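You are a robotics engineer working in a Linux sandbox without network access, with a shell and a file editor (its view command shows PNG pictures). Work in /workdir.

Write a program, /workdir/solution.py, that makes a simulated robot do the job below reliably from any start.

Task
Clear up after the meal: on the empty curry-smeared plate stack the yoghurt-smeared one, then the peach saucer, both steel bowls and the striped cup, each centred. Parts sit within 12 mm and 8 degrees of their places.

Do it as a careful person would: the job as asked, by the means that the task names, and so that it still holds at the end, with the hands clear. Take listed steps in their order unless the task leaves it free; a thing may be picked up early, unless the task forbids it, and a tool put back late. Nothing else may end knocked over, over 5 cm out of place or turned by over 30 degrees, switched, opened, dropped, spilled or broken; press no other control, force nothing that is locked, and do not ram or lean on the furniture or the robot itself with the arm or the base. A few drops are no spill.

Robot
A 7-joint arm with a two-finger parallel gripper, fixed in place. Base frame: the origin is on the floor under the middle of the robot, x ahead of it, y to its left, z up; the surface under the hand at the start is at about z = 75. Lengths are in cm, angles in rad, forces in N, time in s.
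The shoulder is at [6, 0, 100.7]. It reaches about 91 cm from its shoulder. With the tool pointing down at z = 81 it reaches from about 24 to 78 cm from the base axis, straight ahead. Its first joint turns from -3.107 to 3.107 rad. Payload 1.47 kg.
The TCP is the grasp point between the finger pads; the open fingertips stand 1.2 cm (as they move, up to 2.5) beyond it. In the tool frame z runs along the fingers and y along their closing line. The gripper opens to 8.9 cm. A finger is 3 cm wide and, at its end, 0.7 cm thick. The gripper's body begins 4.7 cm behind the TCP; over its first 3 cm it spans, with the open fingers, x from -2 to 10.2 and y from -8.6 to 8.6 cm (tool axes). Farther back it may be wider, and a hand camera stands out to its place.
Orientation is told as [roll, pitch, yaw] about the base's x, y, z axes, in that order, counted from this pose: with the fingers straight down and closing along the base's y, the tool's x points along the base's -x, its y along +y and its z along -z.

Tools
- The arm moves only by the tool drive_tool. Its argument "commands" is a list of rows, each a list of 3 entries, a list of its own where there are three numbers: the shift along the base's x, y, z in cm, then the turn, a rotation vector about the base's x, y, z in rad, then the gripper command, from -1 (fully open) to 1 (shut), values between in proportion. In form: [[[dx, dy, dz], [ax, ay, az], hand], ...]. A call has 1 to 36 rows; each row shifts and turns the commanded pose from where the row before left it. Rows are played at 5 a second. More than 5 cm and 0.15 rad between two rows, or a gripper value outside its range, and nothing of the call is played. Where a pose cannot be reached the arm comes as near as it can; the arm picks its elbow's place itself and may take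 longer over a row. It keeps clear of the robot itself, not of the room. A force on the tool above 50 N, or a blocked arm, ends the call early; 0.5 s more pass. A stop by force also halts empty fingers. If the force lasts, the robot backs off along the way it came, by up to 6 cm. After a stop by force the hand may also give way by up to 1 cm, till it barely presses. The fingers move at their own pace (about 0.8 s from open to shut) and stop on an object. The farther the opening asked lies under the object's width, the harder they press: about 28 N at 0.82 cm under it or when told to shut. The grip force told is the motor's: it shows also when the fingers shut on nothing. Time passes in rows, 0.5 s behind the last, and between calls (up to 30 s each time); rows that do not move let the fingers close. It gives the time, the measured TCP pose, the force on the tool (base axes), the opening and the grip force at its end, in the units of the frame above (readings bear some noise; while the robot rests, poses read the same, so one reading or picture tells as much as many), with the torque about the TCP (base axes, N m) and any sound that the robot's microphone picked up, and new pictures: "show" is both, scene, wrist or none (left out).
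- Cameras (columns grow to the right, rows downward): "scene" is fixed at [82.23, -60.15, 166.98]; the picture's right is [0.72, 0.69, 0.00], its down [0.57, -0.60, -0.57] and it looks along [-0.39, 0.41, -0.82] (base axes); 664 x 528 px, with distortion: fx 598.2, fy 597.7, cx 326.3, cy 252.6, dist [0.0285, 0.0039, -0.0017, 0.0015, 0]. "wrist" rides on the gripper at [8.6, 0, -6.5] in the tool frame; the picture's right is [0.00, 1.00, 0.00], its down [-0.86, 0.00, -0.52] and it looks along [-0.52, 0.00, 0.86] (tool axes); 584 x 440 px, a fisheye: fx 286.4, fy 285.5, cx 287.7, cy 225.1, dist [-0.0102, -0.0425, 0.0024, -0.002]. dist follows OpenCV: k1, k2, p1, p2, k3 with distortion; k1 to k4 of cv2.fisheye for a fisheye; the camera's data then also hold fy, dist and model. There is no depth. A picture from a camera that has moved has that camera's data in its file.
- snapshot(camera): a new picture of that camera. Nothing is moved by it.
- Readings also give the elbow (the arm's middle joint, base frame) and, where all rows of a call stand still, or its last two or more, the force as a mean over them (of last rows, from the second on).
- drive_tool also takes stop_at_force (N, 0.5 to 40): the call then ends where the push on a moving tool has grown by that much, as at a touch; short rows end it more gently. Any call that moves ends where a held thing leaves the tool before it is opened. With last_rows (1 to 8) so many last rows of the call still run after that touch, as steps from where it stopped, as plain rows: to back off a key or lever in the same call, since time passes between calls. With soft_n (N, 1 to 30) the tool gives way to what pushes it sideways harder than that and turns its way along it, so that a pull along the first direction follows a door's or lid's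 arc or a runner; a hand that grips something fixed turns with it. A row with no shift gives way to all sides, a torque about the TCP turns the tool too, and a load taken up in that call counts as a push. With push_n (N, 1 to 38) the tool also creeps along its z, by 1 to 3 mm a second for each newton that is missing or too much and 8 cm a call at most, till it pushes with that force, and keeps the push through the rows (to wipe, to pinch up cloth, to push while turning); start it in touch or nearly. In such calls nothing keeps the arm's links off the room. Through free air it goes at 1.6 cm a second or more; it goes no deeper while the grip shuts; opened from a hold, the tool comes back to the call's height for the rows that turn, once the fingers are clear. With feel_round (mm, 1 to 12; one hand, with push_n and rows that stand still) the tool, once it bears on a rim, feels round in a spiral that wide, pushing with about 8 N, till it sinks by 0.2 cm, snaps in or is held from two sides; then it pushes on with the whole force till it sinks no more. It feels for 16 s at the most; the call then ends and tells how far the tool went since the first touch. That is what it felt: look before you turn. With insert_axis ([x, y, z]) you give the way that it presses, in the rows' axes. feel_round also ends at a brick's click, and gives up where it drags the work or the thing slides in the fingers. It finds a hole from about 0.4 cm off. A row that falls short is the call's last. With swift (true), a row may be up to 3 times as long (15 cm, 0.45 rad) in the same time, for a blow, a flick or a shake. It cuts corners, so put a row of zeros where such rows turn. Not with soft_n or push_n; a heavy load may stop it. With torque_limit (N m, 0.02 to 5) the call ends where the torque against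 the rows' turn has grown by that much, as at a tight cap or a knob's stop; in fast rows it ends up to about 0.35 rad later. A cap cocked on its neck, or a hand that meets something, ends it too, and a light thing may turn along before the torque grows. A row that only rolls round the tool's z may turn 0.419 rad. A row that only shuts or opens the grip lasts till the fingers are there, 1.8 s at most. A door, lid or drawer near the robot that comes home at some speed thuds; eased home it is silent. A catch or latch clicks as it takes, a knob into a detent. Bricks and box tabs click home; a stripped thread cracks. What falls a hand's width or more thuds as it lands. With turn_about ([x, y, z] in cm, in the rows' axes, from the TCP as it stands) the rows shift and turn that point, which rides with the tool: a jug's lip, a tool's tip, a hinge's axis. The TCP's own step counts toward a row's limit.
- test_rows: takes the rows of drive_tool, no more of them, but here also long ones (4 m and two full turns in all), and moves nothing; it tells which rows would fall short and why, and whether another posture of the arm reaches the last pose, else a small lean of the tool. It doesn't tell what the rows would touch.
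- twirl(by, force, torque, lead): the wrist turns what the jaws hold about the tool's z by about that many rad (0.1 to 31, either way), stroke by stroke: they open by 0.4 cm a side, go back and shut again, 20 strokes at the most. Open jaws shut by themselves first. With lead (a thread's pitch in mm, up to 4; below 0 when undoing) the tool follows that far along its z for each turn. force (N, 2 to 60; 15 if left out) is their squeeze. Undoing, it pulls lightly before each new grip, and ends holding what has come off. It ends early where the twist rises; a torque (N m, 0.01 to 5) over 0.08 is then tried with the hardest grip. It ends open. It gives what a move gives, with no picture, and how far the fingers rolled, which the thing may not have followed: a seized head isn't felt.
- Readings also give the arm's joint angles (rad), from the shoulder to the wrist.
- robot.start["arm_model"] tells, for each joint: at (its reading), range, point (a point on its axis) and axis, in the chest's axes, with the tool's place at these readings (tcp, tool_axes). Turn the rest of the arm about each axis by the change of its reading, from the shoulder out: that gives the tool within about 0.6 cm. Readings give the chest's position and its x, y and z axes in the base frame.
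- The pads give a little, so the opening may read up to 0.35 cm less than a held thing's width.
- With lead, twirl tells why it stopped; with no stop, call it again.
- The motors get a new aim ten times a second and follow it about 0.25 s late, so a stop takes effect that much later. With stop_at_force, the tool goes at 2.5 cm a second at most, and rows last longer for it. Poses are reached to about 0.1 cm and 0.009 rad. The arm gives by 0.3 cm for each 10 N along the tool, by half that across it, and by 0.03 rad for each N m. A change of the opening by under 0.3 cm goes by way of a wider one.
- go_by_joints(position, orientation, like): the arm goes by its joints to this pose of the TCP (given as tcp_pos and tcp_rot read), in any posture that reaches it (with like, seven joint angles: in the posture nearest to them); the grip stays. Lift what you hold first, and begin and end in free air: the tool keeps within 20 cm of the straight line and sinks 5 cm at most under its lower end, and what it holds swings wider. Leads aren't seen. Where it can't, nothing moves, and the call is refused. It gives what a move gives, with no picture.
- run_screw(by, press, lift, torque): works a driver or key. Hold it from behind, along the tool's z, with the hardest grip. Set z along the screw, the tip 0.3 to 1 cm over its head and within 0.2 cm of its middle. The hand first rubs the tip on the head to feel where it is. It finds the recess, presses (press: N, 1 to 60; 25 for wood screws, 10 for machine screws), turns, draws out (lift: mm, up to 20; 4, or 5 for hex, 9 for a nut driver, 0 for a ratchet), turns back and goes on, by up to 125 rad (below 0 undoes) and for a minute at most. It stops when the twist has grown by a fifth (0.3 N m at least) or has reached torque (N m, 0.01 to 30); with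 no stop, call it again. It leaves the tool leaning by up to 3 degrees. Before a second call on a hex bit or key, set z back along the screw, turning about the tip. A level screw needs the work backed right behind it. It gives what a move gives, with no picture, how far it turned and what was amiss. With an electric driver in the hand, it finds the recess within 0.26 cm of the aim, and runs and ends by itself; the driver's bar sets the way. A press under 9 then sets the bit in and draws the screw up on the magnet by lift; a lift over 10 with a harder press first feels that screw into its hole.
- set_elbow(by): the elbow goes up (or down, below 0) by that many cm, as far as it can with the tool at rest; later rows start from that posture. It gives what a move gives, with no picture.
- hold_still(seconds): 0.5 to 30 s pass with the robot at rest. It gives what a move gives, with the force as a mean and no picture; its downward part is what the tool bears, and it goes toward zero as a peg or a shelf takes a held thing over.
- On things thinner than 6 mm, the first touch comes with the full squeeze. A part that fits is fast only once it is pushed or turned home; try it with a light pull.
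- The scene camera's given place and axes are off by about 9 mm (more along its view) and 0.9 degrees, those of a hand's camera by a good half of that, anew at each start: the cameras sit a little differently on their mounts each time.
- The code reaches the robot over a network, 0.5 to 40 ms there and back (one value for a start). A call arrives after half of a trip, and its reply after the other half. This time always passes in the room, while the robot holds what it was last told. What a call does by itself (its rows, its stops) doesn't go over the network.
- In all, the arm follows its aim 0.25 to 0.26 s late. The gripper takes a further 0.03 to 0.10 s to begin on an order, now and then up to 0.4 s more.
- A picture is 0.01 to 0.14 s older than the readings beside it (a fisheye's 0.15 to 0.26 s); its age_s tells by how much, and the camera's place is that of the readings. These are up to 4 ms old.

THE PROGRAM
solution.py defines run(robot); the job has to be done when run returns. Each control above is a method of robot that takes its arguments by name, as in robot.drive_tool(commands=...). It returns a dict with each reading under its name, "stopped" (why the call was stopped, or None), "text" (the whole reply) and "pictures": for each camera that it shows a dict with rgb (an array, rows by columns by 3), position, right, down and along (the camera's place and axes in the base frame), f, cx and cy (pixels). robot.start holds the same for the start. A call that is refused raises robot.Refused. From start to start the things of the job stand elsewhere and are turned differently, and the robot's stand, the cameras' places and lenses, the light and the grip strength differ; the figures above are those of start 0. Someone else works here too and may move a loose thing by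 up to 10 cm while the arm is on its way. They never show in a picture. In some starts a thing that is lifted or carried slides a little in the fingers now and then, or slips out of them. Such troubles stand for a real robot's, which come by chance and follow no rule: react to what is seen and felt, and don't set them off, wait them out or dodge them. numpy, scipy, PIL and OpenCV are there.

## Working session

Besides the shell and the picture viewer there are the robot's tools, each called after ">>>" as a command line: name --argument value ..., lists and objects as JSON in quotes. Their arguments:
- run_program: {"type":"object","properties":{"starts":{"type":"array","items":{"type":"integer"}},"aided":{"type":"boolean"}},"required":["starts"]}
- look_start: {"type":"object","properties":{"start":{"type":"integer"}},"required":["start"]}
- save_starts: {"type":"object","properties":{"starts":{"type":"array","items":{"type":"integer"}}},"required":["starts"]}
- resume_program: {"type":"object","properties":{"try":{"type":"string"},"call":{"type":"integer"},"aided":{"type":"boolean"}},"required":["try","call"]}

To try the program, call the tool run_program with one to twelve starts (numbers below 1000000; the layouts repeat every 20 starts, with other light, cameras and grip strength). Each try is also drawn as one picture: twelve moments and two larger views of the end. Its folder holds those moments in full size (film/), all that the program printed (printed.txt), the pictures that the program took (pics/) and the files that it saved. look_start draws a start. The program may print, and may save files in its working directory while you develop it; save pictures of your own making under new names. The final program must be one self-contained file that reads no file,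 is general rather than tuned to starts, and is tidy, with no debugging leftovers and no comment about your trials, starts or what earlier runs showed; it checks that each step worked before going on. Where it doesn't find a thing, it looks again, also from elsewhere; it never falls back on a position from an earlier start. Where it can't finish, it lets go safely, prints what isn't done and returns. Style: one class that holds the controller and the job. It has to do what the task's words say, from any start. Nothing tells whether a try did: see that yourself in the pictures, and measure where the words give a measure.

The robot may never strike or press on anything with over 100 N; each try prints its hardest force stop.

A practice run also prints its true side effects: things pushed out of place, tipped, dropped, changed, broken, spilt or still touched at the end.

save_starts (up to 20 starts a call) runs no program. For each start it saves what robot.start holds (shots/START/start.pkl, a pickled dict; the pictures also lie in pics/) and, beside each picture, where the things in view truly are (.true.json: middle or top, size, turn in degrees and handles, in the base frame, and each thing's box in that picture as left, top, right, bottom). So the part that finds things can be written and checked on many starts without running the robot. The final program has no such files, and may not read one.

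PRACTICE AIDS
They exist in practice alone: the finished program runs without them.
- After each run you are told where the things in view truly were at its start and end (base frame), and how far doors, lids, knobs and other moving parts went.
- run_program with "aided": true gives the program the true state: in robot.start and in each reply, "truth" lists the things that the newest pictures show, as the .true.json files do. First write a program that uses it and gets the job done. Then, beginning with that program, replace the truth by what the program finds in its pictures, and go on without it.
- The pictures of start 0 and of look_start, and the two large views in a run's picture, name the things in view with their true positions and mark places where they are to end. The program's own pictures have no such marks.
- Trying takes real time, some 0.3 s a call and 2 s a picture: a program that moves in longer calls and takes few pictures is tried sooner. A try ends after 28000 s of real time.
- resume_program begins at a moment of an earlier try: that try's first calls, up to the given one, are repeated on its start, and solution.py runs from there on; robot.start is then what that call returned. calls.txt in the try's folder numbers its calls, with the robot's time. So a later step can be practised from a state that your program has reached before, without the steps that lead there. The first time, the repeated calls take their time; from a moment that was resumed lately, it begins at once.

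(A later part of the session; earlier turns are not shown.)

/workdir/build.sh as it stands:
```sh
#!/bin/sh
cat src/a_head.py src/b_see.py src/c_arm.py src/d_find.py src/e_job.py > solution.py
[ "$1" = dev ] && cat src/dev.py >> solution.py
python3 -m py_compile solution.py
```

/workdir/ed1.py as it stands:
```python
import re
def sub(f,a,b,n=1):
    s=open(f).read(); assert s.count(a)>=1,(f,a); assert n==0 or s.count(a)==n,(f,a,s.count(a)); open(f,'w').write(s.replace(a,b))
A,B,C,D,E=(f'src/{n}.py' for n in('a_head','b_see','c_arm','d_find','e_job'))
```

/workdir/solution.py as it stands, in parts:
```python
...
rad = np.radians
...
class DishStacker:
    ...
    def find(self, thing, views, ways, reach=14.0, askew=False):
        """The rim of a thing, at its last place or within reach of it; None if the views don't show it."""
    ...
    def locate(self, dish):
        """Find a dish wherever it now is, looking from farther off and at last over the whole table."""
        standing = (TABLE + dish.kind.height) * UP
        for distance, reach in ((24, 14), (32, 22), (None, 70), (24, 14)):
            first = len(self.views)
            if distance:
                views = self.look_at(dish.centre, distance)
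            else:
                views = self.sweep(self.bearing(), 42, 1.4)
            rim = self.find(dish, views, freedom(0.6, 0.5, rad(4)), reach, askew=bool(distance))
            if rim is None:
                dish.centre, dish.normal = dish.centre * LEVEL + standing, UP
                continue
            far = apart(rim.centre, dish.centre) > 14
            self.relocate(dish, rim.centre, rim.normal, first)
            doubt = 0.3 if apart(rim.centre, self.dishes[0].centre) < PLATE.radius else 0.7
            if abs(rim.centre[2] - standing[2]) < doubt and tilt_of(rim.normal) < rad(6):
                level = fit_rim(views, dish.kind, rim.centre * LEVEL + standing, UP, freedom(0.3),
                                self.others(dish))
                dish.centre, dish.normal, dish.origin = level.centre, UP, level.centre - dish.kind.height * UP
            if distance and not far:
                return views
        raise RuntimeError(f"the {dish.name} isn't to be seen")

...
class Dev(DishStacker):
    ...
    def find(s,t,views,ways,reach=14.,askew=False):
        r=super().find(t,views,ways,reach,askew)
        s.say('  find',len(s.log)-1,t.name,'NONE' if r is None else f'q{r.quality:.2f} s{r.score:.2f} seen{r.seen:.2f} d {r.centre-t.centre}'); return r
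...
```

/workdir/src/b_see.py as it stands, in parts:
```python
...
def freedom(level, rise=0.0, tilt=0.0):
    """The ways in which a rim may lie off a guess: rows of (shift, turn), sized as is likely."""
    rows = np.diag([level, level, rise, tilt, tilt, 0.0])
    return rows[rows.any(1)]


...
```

```bash
cd /workdir && python3 - <<'EOF'
from ed1 import *
sub(D,"""            rim = self.find(dish, views, freedom(0.6, 0.5, rad(4)), reach, askew=bool(distance))
            if rim is None:
""","""            rim = views and self.find(dish, views, freedom(0.6, 0.5, rad(4)), reach, askew=bool(distance))
            if not rim:
""")
EOF
sh build.sh; awk 'length>110' solution.py; tail -3 solution.py; grep -n "open(\|pickle\|truth\|imwrite\|\.save" solution.py; cp solution.py bak/solution_033.py; cp -r src bak/src_033; cat src/b_see.py src/c_arm.py | head -330
```

```text
def run(robot):
    DishStacker(robot).run()


# ---------------------------------------------------------------- pictures

def make_view(picture, gap):
    """A hand-camera picture as tones, with NaN where it shows nothing or the fingers, gap apart."""
    view = Record(eye=CAMERA_PLACE, axes=CAMERA_AXES, dist=picture["dist"],
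                  focal=np.array([picture["f"], picture["fy"]]),
                  middle=np.array([picture["cx"], picture["cy"]]))
    rgb = cv2.GaussianBlur(picture["rgb"].astype(np.float32), (0, 0), 0.7)
    height, width = rgb.shape[:2]
    row, column = np.mgrid[:height, :width]
    tip, pad = fingertip_reach(gap) + 0.3, gap / 2 - 0.2
    finger = np.array([(1.5, pad, tip), (1.5, pad + 2.2, tip), (1.5, pad + 2.6, -1), (1.5, 14, -3),
                       (1.5, 14, -8), (-1.2, pad, -8), (-1.2, pad, -3), (-1.2, pad, tip)])
    zone = np.zeros((height, width), np.uint8)
    for side in (1, -1):
        cv2.fillPoly(zone, [project(view, finger * [1, side, 1]).astype(np.int32)], 1)
    value = rgb.max(2)
    hand = zone * ((value < 0.27 * np.percentile(value, 85)) | (row > 0.92 * height))
    hand = cv2.dilate(cv2.morphologyEx(hand, cv2.MORPH_OPEN, np.ones((7, 7))), np.ones((9, 9)))
    view.colour = np.log(rgb + BLACK) @ TONES
    view.colour[(hand > 0) | (np.hypot(column - picture["cx"], row - picture["cy"]) > 0.48 * width)] = np.nan
    view.given = np.array(picture["position"]), np.array([picture[k] for k in ("right", "down", "along")])
    view.eye, view.axes = view.given
    return view


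def mounted(given, mount):
    """Place and axes of a camera that sits off its given pose by mount (shift, turn)."""
    return given[0] + mount[:3] @ given[1], turn(mount[3:]).T @ given[1]


def project(view, points):
    """Pixels of points in the fisheye picture."""
    local = (points - view.eye) @ view.axes.T
    side = np.hypot(local[..., 0], local[..., 1]) + 1e-9
    angle = np.arctan2(side, local[..., 2])
    bent = angle * np.polyval([*view.dist[::-1], 1], np.minimum(angle, 1.25) ** 2)
    return local[..., :2] * (bent / side)[..., None] * view.focal + view.middle


def colours_at(view, pixels):
    where = pixels.reshape(-1, pixels.shape[-2], 2).astype(np.float32)
    found = cv2.remap(view.colour, where, None, cv2.INTER_LINEAR, borderValue=(np.nan,) * 3)
    return found.reshape(*pixels.shape[:-1], 3)


def level_grid(centre, reach, pitch):
    steps = np.arange(-reach, reach, pitch)
    x, y = np.meshgrid(steps, steps)
    return centre + np.stack([x, y, 0 * x], -1)


def circle(centre, normal, radius, count=120):
    return centre + radius * heading(np.arange(count) * 2 * np.pi / count) @ upright_to(normal).T


def hidden(eye, points, things):
    """Which points lie behind one of the things."""
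    rays, result = points - eye, np.zeros(points.shape[:-1], bool)
    for thing in things:
        kind = thing.kind
        for share in np.linspace(0, 1, 2 + int(kind.height / 3)):
            middle = thing.centre - share * kind.height * thing.normal - eye
            far = (middle @ thing.normal) / (rays @ thing.normal + 1e-9)
            off = np.linalg.norm(far[..., None] * rays - middle, axis=-1)
            result |= (far > 0) & (far < 0.99) & (off < kind.radius + share * (kind.foot - kind.radius) + 0.2)
    return result


def freedom(level, rise=0.0, tilt=0.0):
    """The ways in which a rim may lie off a guess: rows of (shift, turn), sized as is likely."""
    rows = np.diag([level, level, rise, tilt, tilt, 0.0])
    return rows[rows.any(1)]


def play_in_hand(place, axes, centre):
    """The ways in which a held rim may have slid or swung between the fingers."""
    swings = axes.T * rad([5, 6, 2])[:, None]
    slides = axes.T * np.array([0.2, 0.15, 0.3])[:, None]
    return np.block([[np.cross(swings, centre - place - 1.5 * axes[:, 2]), swings], [slides, 0 * slides]])


def edge_strength(kind, across, along):
    """How much a change of colour, outward across a line and along it, looks like this kind's rim."""
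    size, stray = (np.linalg.norm(step * ANY_EDGE, axis=-1) for step in (across, along))
    straight = size ** 2 / (size ** 2 + 3 * stray ** 2 + 1e-9)
    if kind.edge is not None:
        size = np.maximum(across @ np.float32(kind.edge), 0)
    return size, np.tanh(size ** 1.5) * straight


def rim_candidates(view, kind, around, reach, normal=UP, count=4):
    """Middles of the best circles of this kind's size in a plane through around."""
    pitch = 0.3
    grid = around + level_grid(0, reach + kind.radius, pitch) @ upright_to(normal).T
    plan = colours_at(view, project(view, grid))
    slope_x, slope_y = (cv2.Sobel(plan, cv2.CV_32F, *order, scale=0.25) for order in ((1, 0), (0, 1)))
    margin = int(kind.line / pitch) + 1
    size = len(grid) - 2 * margin
    votes = np.zeros((size, size), np.float32)
    for x, y, _ in heading(np.arange(40) * 2 * np.pi / 40).tolist():
        left, top = (margin + round(kind.line * part / pitch) for part in (x, y))
        dx, dy = (slope[top:top + size, left:left + size] for slope in (slope_x, slope_y))
        votes += np.nan_to_num(edge_strength(kind, x * dx + y * dy, y * dx - x * dy)[1]) / 40
    votes -= cv2.blur(votes, (9, 9))
    peaks = np.argwhere((votes == cv2.dilate(votes, np.ones((9, 9)))) & (votes > 0.05))
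    peaks = peaks[np.argsort(-votes[tuple(peaks.T)])[:count]]
    return grid[tuple(peaks.T + margin)]


def rim_table(view, kind, centre, normal, ways, others, width):
    """Edges on lines across the rim's picture, and how fast each of the ways moves the rim along them."""
    points = circle(centre, normal, kind.line)
    pixels = project(view, points)
    pitch = np.clip(22 / np.linalg.norm(points - view.eye, axis=1, keepdims=True), 1, 2.2)
    tangent = pitch * unit(np.roll(pixels, -1, 0) - np.roll(pixels, 1, 0))
    outward = tangent[:, ::-1] * [1, -1]
    outward *= np.sign(((pixels - pixels.mean(0)) * outward).sum())
    lines = pixels[:, None] + np.arange(-width - 2, width + 3)[:, None] * outward[:, None]
    behind, profile, ahead = (colours_at(view, lines + k * tangent[:, None]) for k in (-2, 0, 2))
    profile = (behind + profile + ahead) / 3
    size, strength = edge_strength(kind, 1.5 * (profile[:, 2:] - profile[:, :-2]),
                                   0.75 * (ahead - behind)[:, 1:-1])
    crest = (size[:, 1:-1] >= size[:, 2:]) & (size[:, 1:-1] > size[:, :-2])
    seen = np.isfinite(size[:, width + 1]) & ~hidden(view.eye, points, others)
    moves = ways[:, None, :3] + np.cross(ways[:, None, 3:], points - centre)
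    rates = ((project(view, points + 0.01 * moves) - pixels) * outward / pitch ** 2).sum(-1) / 0.01
    return np.where(crest, np.nan_to_num(strength[:, 1:-1]), 0)[seen], rates[:, seen]


def fit_rim(views, kind, centre, normal, ways, others=()):
    """Fit a rim to its edge in the views, by a random search that narrows down.

    Gives the rim with its score (0 to 1) and the share of it that others and the hand left in sight.
    """
    def tables(width):
        parts = [rim_table(view, kind, centre, normal, ways, others, width) for view in views]
        return np.vstack([part[0] for part in parts]), np.hstack([part[1] for part in parts])

    random, total = np.random.default_rng(0), np.zeros(len(ways))
    for spread in (1.0, 0.2):
        strength, rates = tables(40)
        if len(strength) < 15:
            break
        mean, cover = 0 * total, np.eye(len(total)) * spread ** 2
        for _ in range(7):
            tries = random.multivariate_normal(mean, cover, 40 * len(total) ** 2)
            blur = np.clip(0.25 * np.sqrt((rates * (cover @ rates)).sum(0).mean()), 0.9, 3.0)
            table = gaussian_filter1d(strength, blur, axis=1, mode="constant") * 2.5 * blur
            at = np.clip(np.rint(tries @ rates).astype(int) + 40, 0, 80)
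            gain = table[np.arange(len(table)), at].sum(1) - ((tries + total) ** 2).sum(1)
            best = tries[np.argsort(-gain)[:6 * len(total)]]
            mean, cover = best[:2 * len(total)].mean(0), 2 * np.cov(best.T) + 1e-6 * np.eye(len(total))
        total += mean
        move = mean @ ways
        centre, normal = centre + move[:3], turn(move[3:]) @ normal
    strength = tables(1)[0]
    return Record(centre=centre, normal=normal, score=strength.max(1).sum() / max(len(strength), 15),
                  seen=len(strength) / 120 / len(views))


def inner_tone(views, kind, rim, shares, others=()):
    """The median tone on rings inside a rim; NaN if they aren't in sight."""
    points = np.array([circle(rim.centre, rim.normal, share * kind.line, 24) for share in shares])
    tones = np.vstack([colours_at(view, project(view, points))[~hidden(view.eye, points, others)]
                       for view in views])
    tones = tones[np.isfinite(tones[:, 0])]
    return np.median(tones, 0) if len(tones) else np.full(3, np.nan)


def likeness(tone, expected, slack):
    """How well a tone fits the expected one, 0 to 1; a slack over 1 allows for more gloss and shade."""
    room = np.array([0.5, 0.04, 0.04]) + 0.25 * np.hypot(*expected[1:]) * np.array([0, 1, 1])
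    return float(np.nan_to_num(np.exp(-0.5 * (((tone - expected) / (slack * room)) ** 4).sum())))


def smear(views, plate, others):
    """How much a patch on the plate's floor outshines what is round it in most views; NaN if unseen."""
    points = level_grid(plate.centre - (PLATE.height - DISH_FLOOR) * UP, 4.5, 0.15)
    radius = np.linalg.norm(points - points.mean((0, 1)), axis=-1)
    floor, patches = radius < 4.3, []
    for view in views:
        light = (colours_at(view, project(view, points)) @ np.linalg.inv(TONES)).min(-1)  # clips last
        seen = floor & np.isfinite(light) & ~hidden(view.eye, points, others)
        if seen.sum() > 0.9 * floor.sum() and np.median(light[seen]) < np.log(250 + BLACK):
            fine, coarse = (gaussian_filter(np.where(seen, light, 0), size)
                            / gaussian_filter(seen + 1e-9, size) for size in (1.3, 3.3))
            patches.append(np.where(seen, fine - coarse, 0)[radius < 3.6])
    return np.percentile(np.median(patches, 0), 97.5) if len(patches) > 1 else np.nan


def handle_evidence(view, thing, others, angles):
    """For each direction, how much of the handle would lie on a stripe of its width in the picture."""
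    reach, radius, bottom, top = np.array(thing.kind.handle).T
    along = np.linspace(0, len(reach) - 1, 16)
    reach, height = (np.interp(along, np.arange(len(part)), part) for part in (reach, (bottom + top) / 2))
    lean = upright_to(thing.normal).T
    points = thing.centre + (reach[:, None] * heading(angles)[:, None] + height[:, None] * UP) @ lean
    aside = (1.3 * radius[0] + 0.25) * heading(angles + np.pi / 2)[:, None] @ lean
    left, on, right = (colours_at(view, project(view, points + k * aside)) * ANY_EDGE for k in (-1, 0, 1))
    stripe = np.linalg.norm(on - (left + right) / 2, axis=-1) - np.linalg.norm(left - right, axis=-1) / 2
    unseen = hidden(view.eye, points, [thing, *others]) | np.isnan(stripe)
    return np.where(unseen, 0, np.tanh(np.maximum(stripe, 0)) - 0.1).mean(1)


class DishStacker:
    """The arm's controller and the job."""

    def __init__(self, robot):
        self.robot = robot
        self.reading = robot.start
        self.aim = self.pose()
        self.opening = OPEN
        self.mount = np.zeros(6)  # how the hand camera sits off its given pose
        self.white = np.zeros(3)  # the tone of white in this light
        self.views, self.landmarks = [], []
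        self.things, self.dishes = [], []  # all on the table; the stack's dishes, lowest first
        self.outline = None  # the edges of the area that the things stand in
        self.disturbed = False  # whether a mishap may have shifted the dishes on the stack
        self.refused = []  # postures that the robot wouldn't take
        self.floor = TABLE + 28  # the empty hand stays above this till the tall things are known
        self.random = np.random.default_rng(0)
        model, chest = robot.start["arm_model"], np.array(robot.start["chest position"])
        self.model = Record(
            at=np.array(model["at"]), range=np.array(model["range"]),
            point=np.array(model["point"]) + chest, axis=unit(np.array(model["axis"])),
            tcp=np.array(model["tcp"]) + chest, tool=np.array(model["tool_axes"]).T)
        self.shoulder = self.model.point[0]

    # ------------------------------------------------------------ the arm's model

    def forward(self, joints):
        """TCP, tool axes, and each joint's point and axis, for many postures."""
        model = self.model
        rot, shift = np.tile(np.eye(3), (len(joints), 1, 1)), np.zeros((len(joints), 3))
        points, axes = [], []
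        for point, axis, angle in zip(model.point, model.axis, (joints - model.at).T):
            points.append(rot @ point + shift)
            axes.append(rot @ axis)
            rot = rot @ turn(angle[:, None] * axis)
            shift = points[-1] - rot @ point
        return rot @ model.tcp + shift, rot @ model.tool, np.stack(points, 1), np.stack(axes, 1)

    def postures(self, places, axes, by_rows=False):
        """Elbow-up joint angles for many tool poses, and the room to their limits (below 0: none)."""
        wrist = places - 25 * axes[:, :, 2] - self.shoulder
        joints = np.tile([0, 0.2, 0, 1.8, 0, 1.3, 0], (len(places), 1))
        joints[:, 0] = np.arctan2(wrist[:, 1], wrist[:, 0])
        free = [0, 1, 3, 4, 5]
        for _ in range(14):
            tcp, tool, points, shafts = self.forward(joints)
            error = np.hstack([(places - tcp) / 30, np.cross(tool[:, :, 2], axes[:, :, 2])])
            swing = np.cross(shafts[:, free], tool[:, None, :, 2])
            jacobian = np.concatenate([np.cross(shafts[:, free], (tcp[:, None] - points[:, free])) / 30,
                                       np.cross(tool[:, None, :, 2], swing)], 2)
            normal = jacobian @ jacobian.transpose(0, 2, 1) + 1e-3 * np.eye(5)
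            step = np.linalg.solve(normal, jacobian @ error[:, :, None])[:, :, 0]
            joints[:, free] += step * np.minimum(1, 0.6 / (abs(step).max(1, keepdims=True) + 1e-9))
            joints[:, 3] = np.clip(joints[:, 3], 0.3, 3.15)
        tcp, tool, _, _ = self.forward(joints)
        joints[:, 6] = np.arctan2((axes[:, :, 0] * tool[:, :, 1]).sum(1),
                                  (axes[:, :, 0] * tool[:, :, 0]).sum(1))
        miss = np.linalg.norm(np.hstack([(places - tcp) / 10, tool[:, :, 2] - axes[:, :, 2]]), axis=1)
        return joints, np.where(miss < 0.01, self.joint_room(joints, by_rows), -1.0)

    def joint_room(self, joints, by_rows=False):
        """The least room to a joint's limit, a stretched elbow, a straight wrist or a refused posture.

        A move by rows needs more, as the robot picks its own posture there.
        """
        low, high = self.model.range.T
        room = np.minimum(joints - low, high - joints) - 0.04
        room[:, 3] = np.minimum(room[:, 3], joints[:, 3] - 0.4)
        room[:, 5] = np.minimum(room[:, 5], joints[:, 5] - 0.2)
        if by_rows:
            room[:, 5:] -= [0.1, 0.3]
        return np.column_stack([room] + [abs(joints - posture).max(1) - 0.15
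                                         for posture in self.refused]).min(1)

    def clearance(self, joints, posts, gap, floor):
        """Least distance of the arm from the posts, the table and the robot's own column and mast."""
        tcp, tool, points, shafts = self.forward(joints)
        hand, radii = hand_spheres(tcp, tool, gap)
        back = np.array([0, 8, 16, 24, 32.0])
        forearm = points[:, 4, None] - shafts[:, 4, None] * back[:, None]
        upper = points[:, 1, None] + shafts[:, 2, None] * np.array([[14.0], [24.0]])
        centres = np.hstack([hand, forearm, points[:, 3, None], upper])
        radii = np.r_[radii, 7.5, 7.5, 6.0, 6.0, 7.5, 8.5, 6.5, 6.5]
        column = np.array([[*self.shoulder[:2], 5.0, 0, self.shoulder[2] + 7]])
        least = gap_to(column, centres[:, :-7], radii[:-7]).min(1)
        least = np.minimum(least, gap_to(column, points[:, 4], 9.5))
        least = np.minimum(least, (centres[:, :, 2] - radii)[:, :-2].min(1) - floor)
        return np.minimum(least, gap_to([*posts, MAST], centres, radii).min(1))

    def posts(self, without=()):
        """What stands on the table, as upright cylinders (x, y, radius, bottom, top)."""
        rows = []
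        for thing in self.things:
            if any(thing is other for other in without):
                continue
            kind, (x, y, z) = thing.kind, thing.centre
            rows.append((x, y, kind.radius, TABLE, z + kind.radius * np.sin(tilt_of(thing.normal))))
            for reach, radius, bottom, top in [*kind.handle, *kind.parts]:
                rows += [(x + reach * way[0], y + reach * way[1], radius, z + bottom, z + top)
                         for way in heading(thing.handles)]
        return np.unique(np.reshape(rows, (-1, 5)), axis=0)

    # ------------------------------------------------------------ moving

    def pose(self):
        axes = Rotation.from_euler("xyz", self.reading["tcp_rot"]).as_matrix() @ TOOL_DOWN
        return np.array(self.reading["tcp_pos"], float), axes

    def joints(self):
        return np.array(self.reading["joint angles"], float)

    def command(self, name, **arguments):
        try:
            self.reading = getattr(self.robot, name)(**arguments)
        except self.robot.Refused as refusal:
            raise RuntimeError(f"the robot refused a move ({refusal})") from None
        return self.reading

    def drive(self, steps, pace=2.0, rest=0, **guard):
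        """Go in straight lines through steps of (place, axes, opening), pace cm a row.

        Tells whether the move ended at a touch that was asked for with stop_at_force.
        """
```

```bash
cd /workdir && cat src/b_see.py src/c_arm.py | tail -n +331; python3 -m pyflakes solution.py 2>&1 | head
```

```text
        rows = []
        for place, axes, opening in steps:
            shift, twist = step_between(self.aim, (place, axes))
            count = 1 + int(max(np.linalg.norm(shift) / pace,
                                np.linalg.norm(twist) / min(0.14, 0.1 * pace)))
            for gap in np.linspace(self.opening, opening, count + 1)[1:]:
                rows.append([(shift / count).tolist(), (twist / count).tolist(), 1 - 2 * gap / OPEN])
            self.aim, self.opening = (place, axes), opening
        rows += [[[0, 0, 0], [0, 0, 0], 1 - 2 * self.opening / OPEN]] * rest
        for first in range(0, len(rows), 36):
            reply = self.command("drive_tool", commands=rows[first:first + 36], **guard)
            short = any(key.startswith("out of reach") for key in reply)
            if reply["stopped"] or short:
                self.aim = self.pose()
                if "as much as was asked" in (reply["stopped"] or ""):
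                    return True
                raise RuntimeError(reply["stopped"] or "a pose was out of reach")
        return False

    def first_short(self, poses):
        """The number of the first of these poses that a drive through them would miss, or None."""
        steps = map(step_between, [self.aim, *poses], poses)
        rows = [[shift.tolist(), twist.tolist(), 1 - 2 * self.opening / OPEN] for shift, twist in steps]
        with suppress(self.robot.Refused):
            verdict = self.robot.test_rows(commands=rows[:36]).get("would fall short")
            if verdict:
                return int(verdict.split()[1].strip(",")) - 1
        return None

    def raise_elbow(self):
        """Bring the elbow back up if a move by rows has swung it aside."""
        place, axes = self.pose()
        both = np.vstack([self.joints(), self.postures(place[None], axes[None])[0]])
        now, high = self.forward(both)[2][:, 3, 2]
        if high - now > 4:
            self.command("set_elbow", by=float(high - now))

    def shift(self, by, **how):
        return self.drive([(self.aim[0] + by, self.aim[1], self.opening)], **how)

    def set_opening(self, gap):
        self.opening = gap
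        self.drive([], rest=4)

    def hop(self, joints, place=None, axes=None):
        """One short move by the joints, to a posture and the pose that goes with it."""
        if place is None:
            place, axes = (part[0] for part in self.forward(joints[None])[:2])
        angles = Rotation.from_matrix(axes @ TOOL_DOWN).as_euler("xyz")
        try:
            reply = self.command("go_by_joints", position=place.tolist(),
                                 orientation=angles.tolist(), like=joints.tolist())
        except RuntimeError:
            self.refused.append(joints)
            raise
        self.aim = self.pose() if reply["stopped"] else (place, axes)
        if reply["stopped"]:
            raise RuntimeError(reply["stopped"])

    def travel(self, place, axes):
        """Take the empty hand to a pose, round and over all that stands on the table."""
        goal, spare = self.postures(place[None], axes[None])
        if spare[0] < 0:
            raise RuntimeError("a pose is out of reach")
        self.raise_elbow()
        ends = np.vstack([self.joints(), goal])
        posts = self.posts()
        nodes = np.vstack([ends, self.stopovers(ends, place, axes)])
        room = self.clearance(nodes, posts, self.opening, self.floor)
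        if room[1] < 0:
            raise RuntimeError("there is no room for the arm at a pose")
        weights = np.array([1.5, 1.5, 1, 1, 0.5, 0.5, 0.25])
        cost = np.linalg.norm((nodes[:, None] - nodes) * weights, axis=2) + 0.15
        cost[room < min(3.0, room[:2].min())] = np.inf
        checked = set()
        while True:
            total, before = dijkstra(cost, indices=0, return_predecessors=True)
            if not np.isfinite(total[1]):
                raise RuntimeError("there is no free way to a pose")
            way = [1]
            while way[0]:
                way.insert(0, before[way[0]])
            legs = set(zip(way, way[1:]))
            if legs <= checked:
                break
            for a, b in legs - checked:
                share = np.linspace(0, 1, 30)
                need = np.minimum(3.5, np.minimum(room[a] + 10 * share, room[b] + 10 * (1 - share)))
                between = np.linspace(nodes[a], nodes[b], 30)
                if (self.clearance(between, posts, self.opening, self.floor) < need - 0.5).any():
                    cost[a, b] = np.inf
                checked.add((a, b))
        stops = []
        for a, b in zip(way, way[1:]):
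            count = 1 + int(abs((nodes[b] - nodes[a]) * weights).max() / 0.9)
            stops.extend(np.linspace(nodes[a], nodes[b], count + 1)[1:])
        for joints in stops[:-1]:
            self.hop(joints)
        self.hop(goal[0], place, axes)

    def back_out(self):
        """If the hand is close to something, draw it gently the way that gives it most room."""
        place, axes = self.aim = self.pose()
        posts = self.posts()
        if self.clearance(self.joints()[None], posts, self.opening, self.floor)[0] > 3:
            return
        ways = 6 * unit(np.vstack([UP] + [heading(HEADINGS[::2]) + rise * UP for rise in (0.3, 1.5)]))
        total = 0.0
        for share in (0.3, 0.6, 1.0):
            joints, spare = self.postures(place + share * ways, np.tile(axes, (len(ways), 1, 1)))
            total += np.where(spare > 0, self.clearance(joints, posts, self.opening, self.floor), -20)
        self.shift(ways[total.argmax()], pace=0.5, stop_at_force=5)

    def stopovers(self, ends, place, axes):
        """Postures round the present one, over both ends of a journey, and high between them."""
        here = self.pose()
        places, turns = [], []
        for point, tool in (here, (place, axes)):
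            inward = unit((self.shoulder - point) * LEVEL)
            for rise in (5, 10, 16, 23, 30):
                for pull in (0, 8, 16):
                    places.append(point + rise * UP + pull * inward)
                    turns.append(tool)
        near, spare = self.postures(np.array(places), np.array(turns))
        high = ends[0] + (ends[1] - ends[0]) * self.random.uniform(-0.1, 1.1, (40, 1))
        high[:, 1:6] = [-0.2, 0, 1.5, 0, 1.8] + self.random.uniform(-0.3, 0.3, (40, 5)) * [1, 0, 1, 1, 1]
        round_about = ends[0] + self.random.uniform(-0.5, 0.5, (30, 7))
        inside = ((round_about > self.model.range[:, 0] + 0.1) & (round_about < self.model.range[:, 1] - 0.1))
        return np.vstack([near[spare > 0], high[self.joint_room(high) > 0], round_about[inside.all(1)]])

    def viewpoint(self, target, distance, slant, unlike):
        """The best free pose from which the hand camera sees target otherwise than the views in unlike."""
        grid = np.meshgrid(np.arange(0, 6.2, rad(30)), np.arange(0, 6.2, rad(30)),
                           slant + rad([0, 15, 30]), distance + np.array([0, 7, 15.0]))
        bearing, roll, slants, far = (part.ravel() for part in grid)
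        eyes = target + far[:, None] * (np.sin(slants)[:, None] * heading(bearing)
                                        + np.cos(slants)[:, None] * UP)
        places, axes = camera_pose(eyes, target + 0.15 * far[:, None] * -heading(roll), roll)
        joints, spare = self.postures(places, axes)
        posts = self.posts()
        room = self.clearance(joints, posts, self.opening, self.floor)
        cost = np.linalg.norm((joints - self.joints()) * [1, 1, 0, 1, 0.5, 0.5, 0.25], axis=1)
        cost += 4 * (slants - slant) + 0.12 * (far - distance) + np.maximum(0, 6 - room)
        cost += 3 * np.maximum(0, 0.3 - spare) + 2 * np.maximum(0, axes[:, 2, 2] + 0.7)
        tall = posts[posts[:, 4] > TABLE + 12]
        sight = np.linspace(eyes, target, 12)[:-2]
        cost += 1.5 * np.maximum(0, 5 - gap_to(tall, sight, 0.0).min(0))
        for view in unlike:
            between = np.arccos(np.clip(unit(eyes - target) @ unit(view.eye - target), -1, 1))
            cost += 8 * np.maximum(0, rad(45) - between) + 0.8 * axes[:, :, 1] @ view.axes[0]
        cost[(spare < 0) | (room < 3)] = np.inf
        best = cost.argmin()
        if not np.isfinite(cost[best]):
            raise RuntimeError("there is no place to look from")
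        return places[best], axes[best]

    # ------------------------------------------------------------ planning a carry

    def carry_map(self, dish, grip, goal):
        """A grid of ways to hold the level dish between its place and goal, with their costs.

        The dish keeps low, rising only over what is in its way, and stays among the things seen
        on the table, so that it would land on the table if it slipped.
        """
        kind, start = dish.kind, dish.centre
        along = heading(np.arctan2(goal[1] - start[1], goal[0] - start[0]))
        count = round(apart(start, goal) / 2.5)
        pitch = apart(start, goal) / count if count else 2.5
        ahead, aside = 5, 6 + count // 2
        i, j, k = np.mgrid[-ahead:count + ahead + 1, -aside:aside + 1, :len(HEADINGS)]
        spots = (start * LEVEL + (TABLE + kind.height) * UP
                 + np.outer(i * pitch, along) + np.outer(j * 2.0, np.cross(UP, along)))
        turns = spin(HEADINGS)[k.ravel()]
        places, axes = spots + turns @ grip[0], turns @ grip[1]
        gap = 1.0 if kind.tip else OPEN

        low = self.posts(without=[dish] + [thing for thing in self.things if thing.kind.height > 12])
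        tall = self.posts(without=[thing for thing in self.things if thing.kind.height <= 12])
        hand, radii = hand_spheres(places, axes, gap)
        gone = np.linalg.norm((spots - dish.origin) * LEVEL, axis=1)
        slide = np.minimum(0.5 + 0.3 * gone, max(1.5, 0.3 * kind.radius))  # how far it may sink in the grip
        lift = np.maximum(np.minimum(3.3, 2.4 + 0.15 * gone),
                          lift_over(low, spots - np.outer(kind.height + slide, UP), kind.foot))
        for n, radius in enumerate(radii):
            lift = np.maximum(lift, lift_over(low, hand[:, n] - (radius - 0.5) * UP, 0.6 * radius))
        spots, places = (part + np.outer(lift, UP) for part in (spots, places))

        joints, spare = self.postures(places, axes, by_rows=True)
        width = max([kind.radius] + [part[0] for part in kind.handle])
        room = np.minimum(gap_to(tall, spots - 0.5 * UP, width, 0.5),
                          self.clearance(joints, tall, gap, TABLE - 5))
        cost = 1 + 0.3 * (lift - 2.4) ** 2 + crowding(room, spare) + self.straying(spots)
        index = np.arange(cost.size).reshape(i.shape)
        return Record(spots=spots, places=places, axes=axes, room=room, cost=cost, index=index, pitch=pitch,
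                      starts=index[ahead, aside], goals=index[ahead + count, aside])

    def straying(self, spots):
        """The cost of being outside the area that the things stand in."""
        outside = (spots[:, :2] @ self.outline[:, :2].T + self.outline[:, 2]).max(-1)
        return 0.15 * np.maximum(0, outside - 1) ** 2 + 2 * np.maximum(0, outside - 4) ** 2

    def pose_costs(self, poses, posts, by_rows=False):
        """For each heading, the cost of the worst of some (places, axes, opening) poses."""
        worst = 0.0
        for places, axes, gap in poses:
            joints, spare = self.postures(places, axes, by_rows)
            hand, radii = hand_spheres(places, axes, gap)
            spare[(hand[:, :, 2] - radii).min(1) < TABLE] = -1
            worst = np.maximum(worst, crowding(self.clearance(joints, posts, gap, TABLE - 5), spare))
        return 10 * worst

    def set_down_costs(self, dish, grip, seat):
        """The cost of setting the dish on seat and letting go, for each heading."""
        kind, turns = dish.kind, spin(HEADINGS)
        places, axes = set_down_pose(kind, (turns @ grip[0], turns @ grip[1]), seat)
        poses = [(places + 0.5 * UP, axes, kind.gap), (places + 8 * UP, axes, kind.gap)]
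        if kind.release:
            out = unit(turns @ grip[0] * LEVEL)
            lean = sum(step[2] for step in kind.release)
            poses.append((places + 2.5 * out + 3 * UP, turn(lean * np.cross(UP, out)) @ axes, 3.5))
        return self.pose_costs(poses, self.posts(without=self.with_those_under(dish, seat)), by_rows=True)

    def with_those_under(self, dish, place):
        """A dish, and those of the stack on which it rests when it is at place."""
        lower = self.dishes[:dish.rank]
        return [dish] + [other for other in lower if apart(other.centre, place) < PLATE.radius]

    def seat(self, dish):
        """Where the middle of a dish's foot belongs: between the stack's axis and the dish under it."""
        under = self.dishes[dish.rank - 1]
        step = under.kind.nest if under.kind is dish.kind else DISH_FLOOR
        middle = (self.dishes[0].centre + under.centre) / 2
        return middle * LEVEL + (under.centre[2] - under.kind.height + step) * UP

    def on_stack(self, dish):
        return apart(dish.centre, self.seat(dish)) < PLATE.radius

    def grip_costs(self, dish, centre, side):
        """For each heading, the cost of bringing the fingers round a dish that stands at centre."""
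        kind, turns = dish.kind, upright_to(dish.normal) @ spin(HEADINGS)
        place, axes = grip_in_dish(kind, side)
        places, tools = centre + turns @ place, turns @ axes
        back = places - APPROACH * tools[:, :, 2]
        return self.pose_costs([(part, tools, kind.gap) for part in (places, back, back + HOVER * UP)],
                               self.posts(without=self.with_those_under(dish, centre)))

    def choose_grip(self, dish):
        """The best way to take a dish, given the room at both ends and between: (cost, heading, side)."""
        kind, seat = dish.kind, self.seat(dish)
        choices = []
        for side in (1, -1) if kind.tip else (0, 1, -1):
            costs = self.grip_costs(dish, dish.centre, side)
            for failed in dish.failed:
                costs += 5000 * np.maximum(0, np.cos(HEADINGS - failed) - 0.7)
            if kind.handle:
                across = abs(np.cos(HEADINGS[:, None] - dish.handles)).max(1)
                costs += np.where(across < 0.75, 100 * across ** 2 + 40 * abs(side), np.inf)
            elif self.on_stack(dish):  # a finger gets under the side that overhangs
                overhang = (dish.centre - seat) * LEVEL
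                costs += 40 * (np.linalg.norm(overhang) - heading(HEADINGS) @ overhang)
            tool = turn([0, kind.sag, 0]) @ grip_in_dish(kind, side)[1]
            grip = -tool @ hanging(kind, side)[0], tool
            grid = self.carry_map(dish, grip, seat)
            grid.cost[grid.starts] = np.minimum(grid.cost[grid.starts], 200)
            total, way = cheapest_way(grid, costs, self.set_down_costs(dish, grip, seat))
            first = way[0] % len(HEADINGS)
            choices.append((total, costs[first] if np.isfinite(total) else np.inf, HEADINGS[first], side))
        return min(choices)[1:]

    def press_pose(self, dish, goal):
        """How the shut fingers best meet a dish's floor to draw it to goal: (cost, place, axes, shift)."""
        floor = dish.centre - (dish.kind.height - DISH_FLOOR) * dish.normal
        shift = (goal - floor) * LEVEL
        leans = turn(np.outer(rad([0, 18, -18, 34, -34]), [0, 1, 0]))
        tools = (spin(HEADINGS)[:, None] @ leans @ TOOL_DOWN).reshape(-1, 3, 3)
        corner = 1.5 * np.sign(tools[:, 2, :1].round(3)) * tools[:, :, 0]
        places = floor + corner - fingertip_reach(0.3) * tools[:, :, 2]
        costs = self.pose_costs([(places + way, tools, 0.3) for way in (HOVER * UP, 0 * UP, shift)],
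                                self.posts(without=self.with_those_under(dish, floor)))
        costs += 1500 * (1 + tools[:, 2, 2])
        best = (costs - 3 * tools[:, :, 0] @ self.pose()[1][:, 0]).argmin()
        return costs[best], places[best], tools[best], shift

    def freer_spot(self, dish):
        """The place to which a hemmed-in dish is best slid, and the cost of taking it from there."""
        kind = dish.kind
        shifts = np.vstack([far * heading(HEADINGS[::2]) for far in (3, 5.5, 8)])
        ways = dish.centre - kind.height / 2 * UP + np.linspace(0, 1, 6)[:, None, None] * shifts
        room = gap_to(self.posts(without=[dish]), ways, kind.radius, kind.height / 2)
        costs = 15 * np.linalg.norm(shifts, axis=1) + 50 * self.straying(ways[-1])
        costs += 10 * crowding(room[-1], 1.0)
        costs[room.min(0) < np.minimum(1.5, room[0] - 0.1)] = np.inf
        for n in np.flatnonzero(np.isfinite(costs)):
            costs[n] += min(self.grip_costs(dish, dish.centre + shifts[n], side).min() for side in (1, -1))
        return dish.centre + shifts[costs.argmin()], costs.min()
python3.13: No module named pyflakes
```

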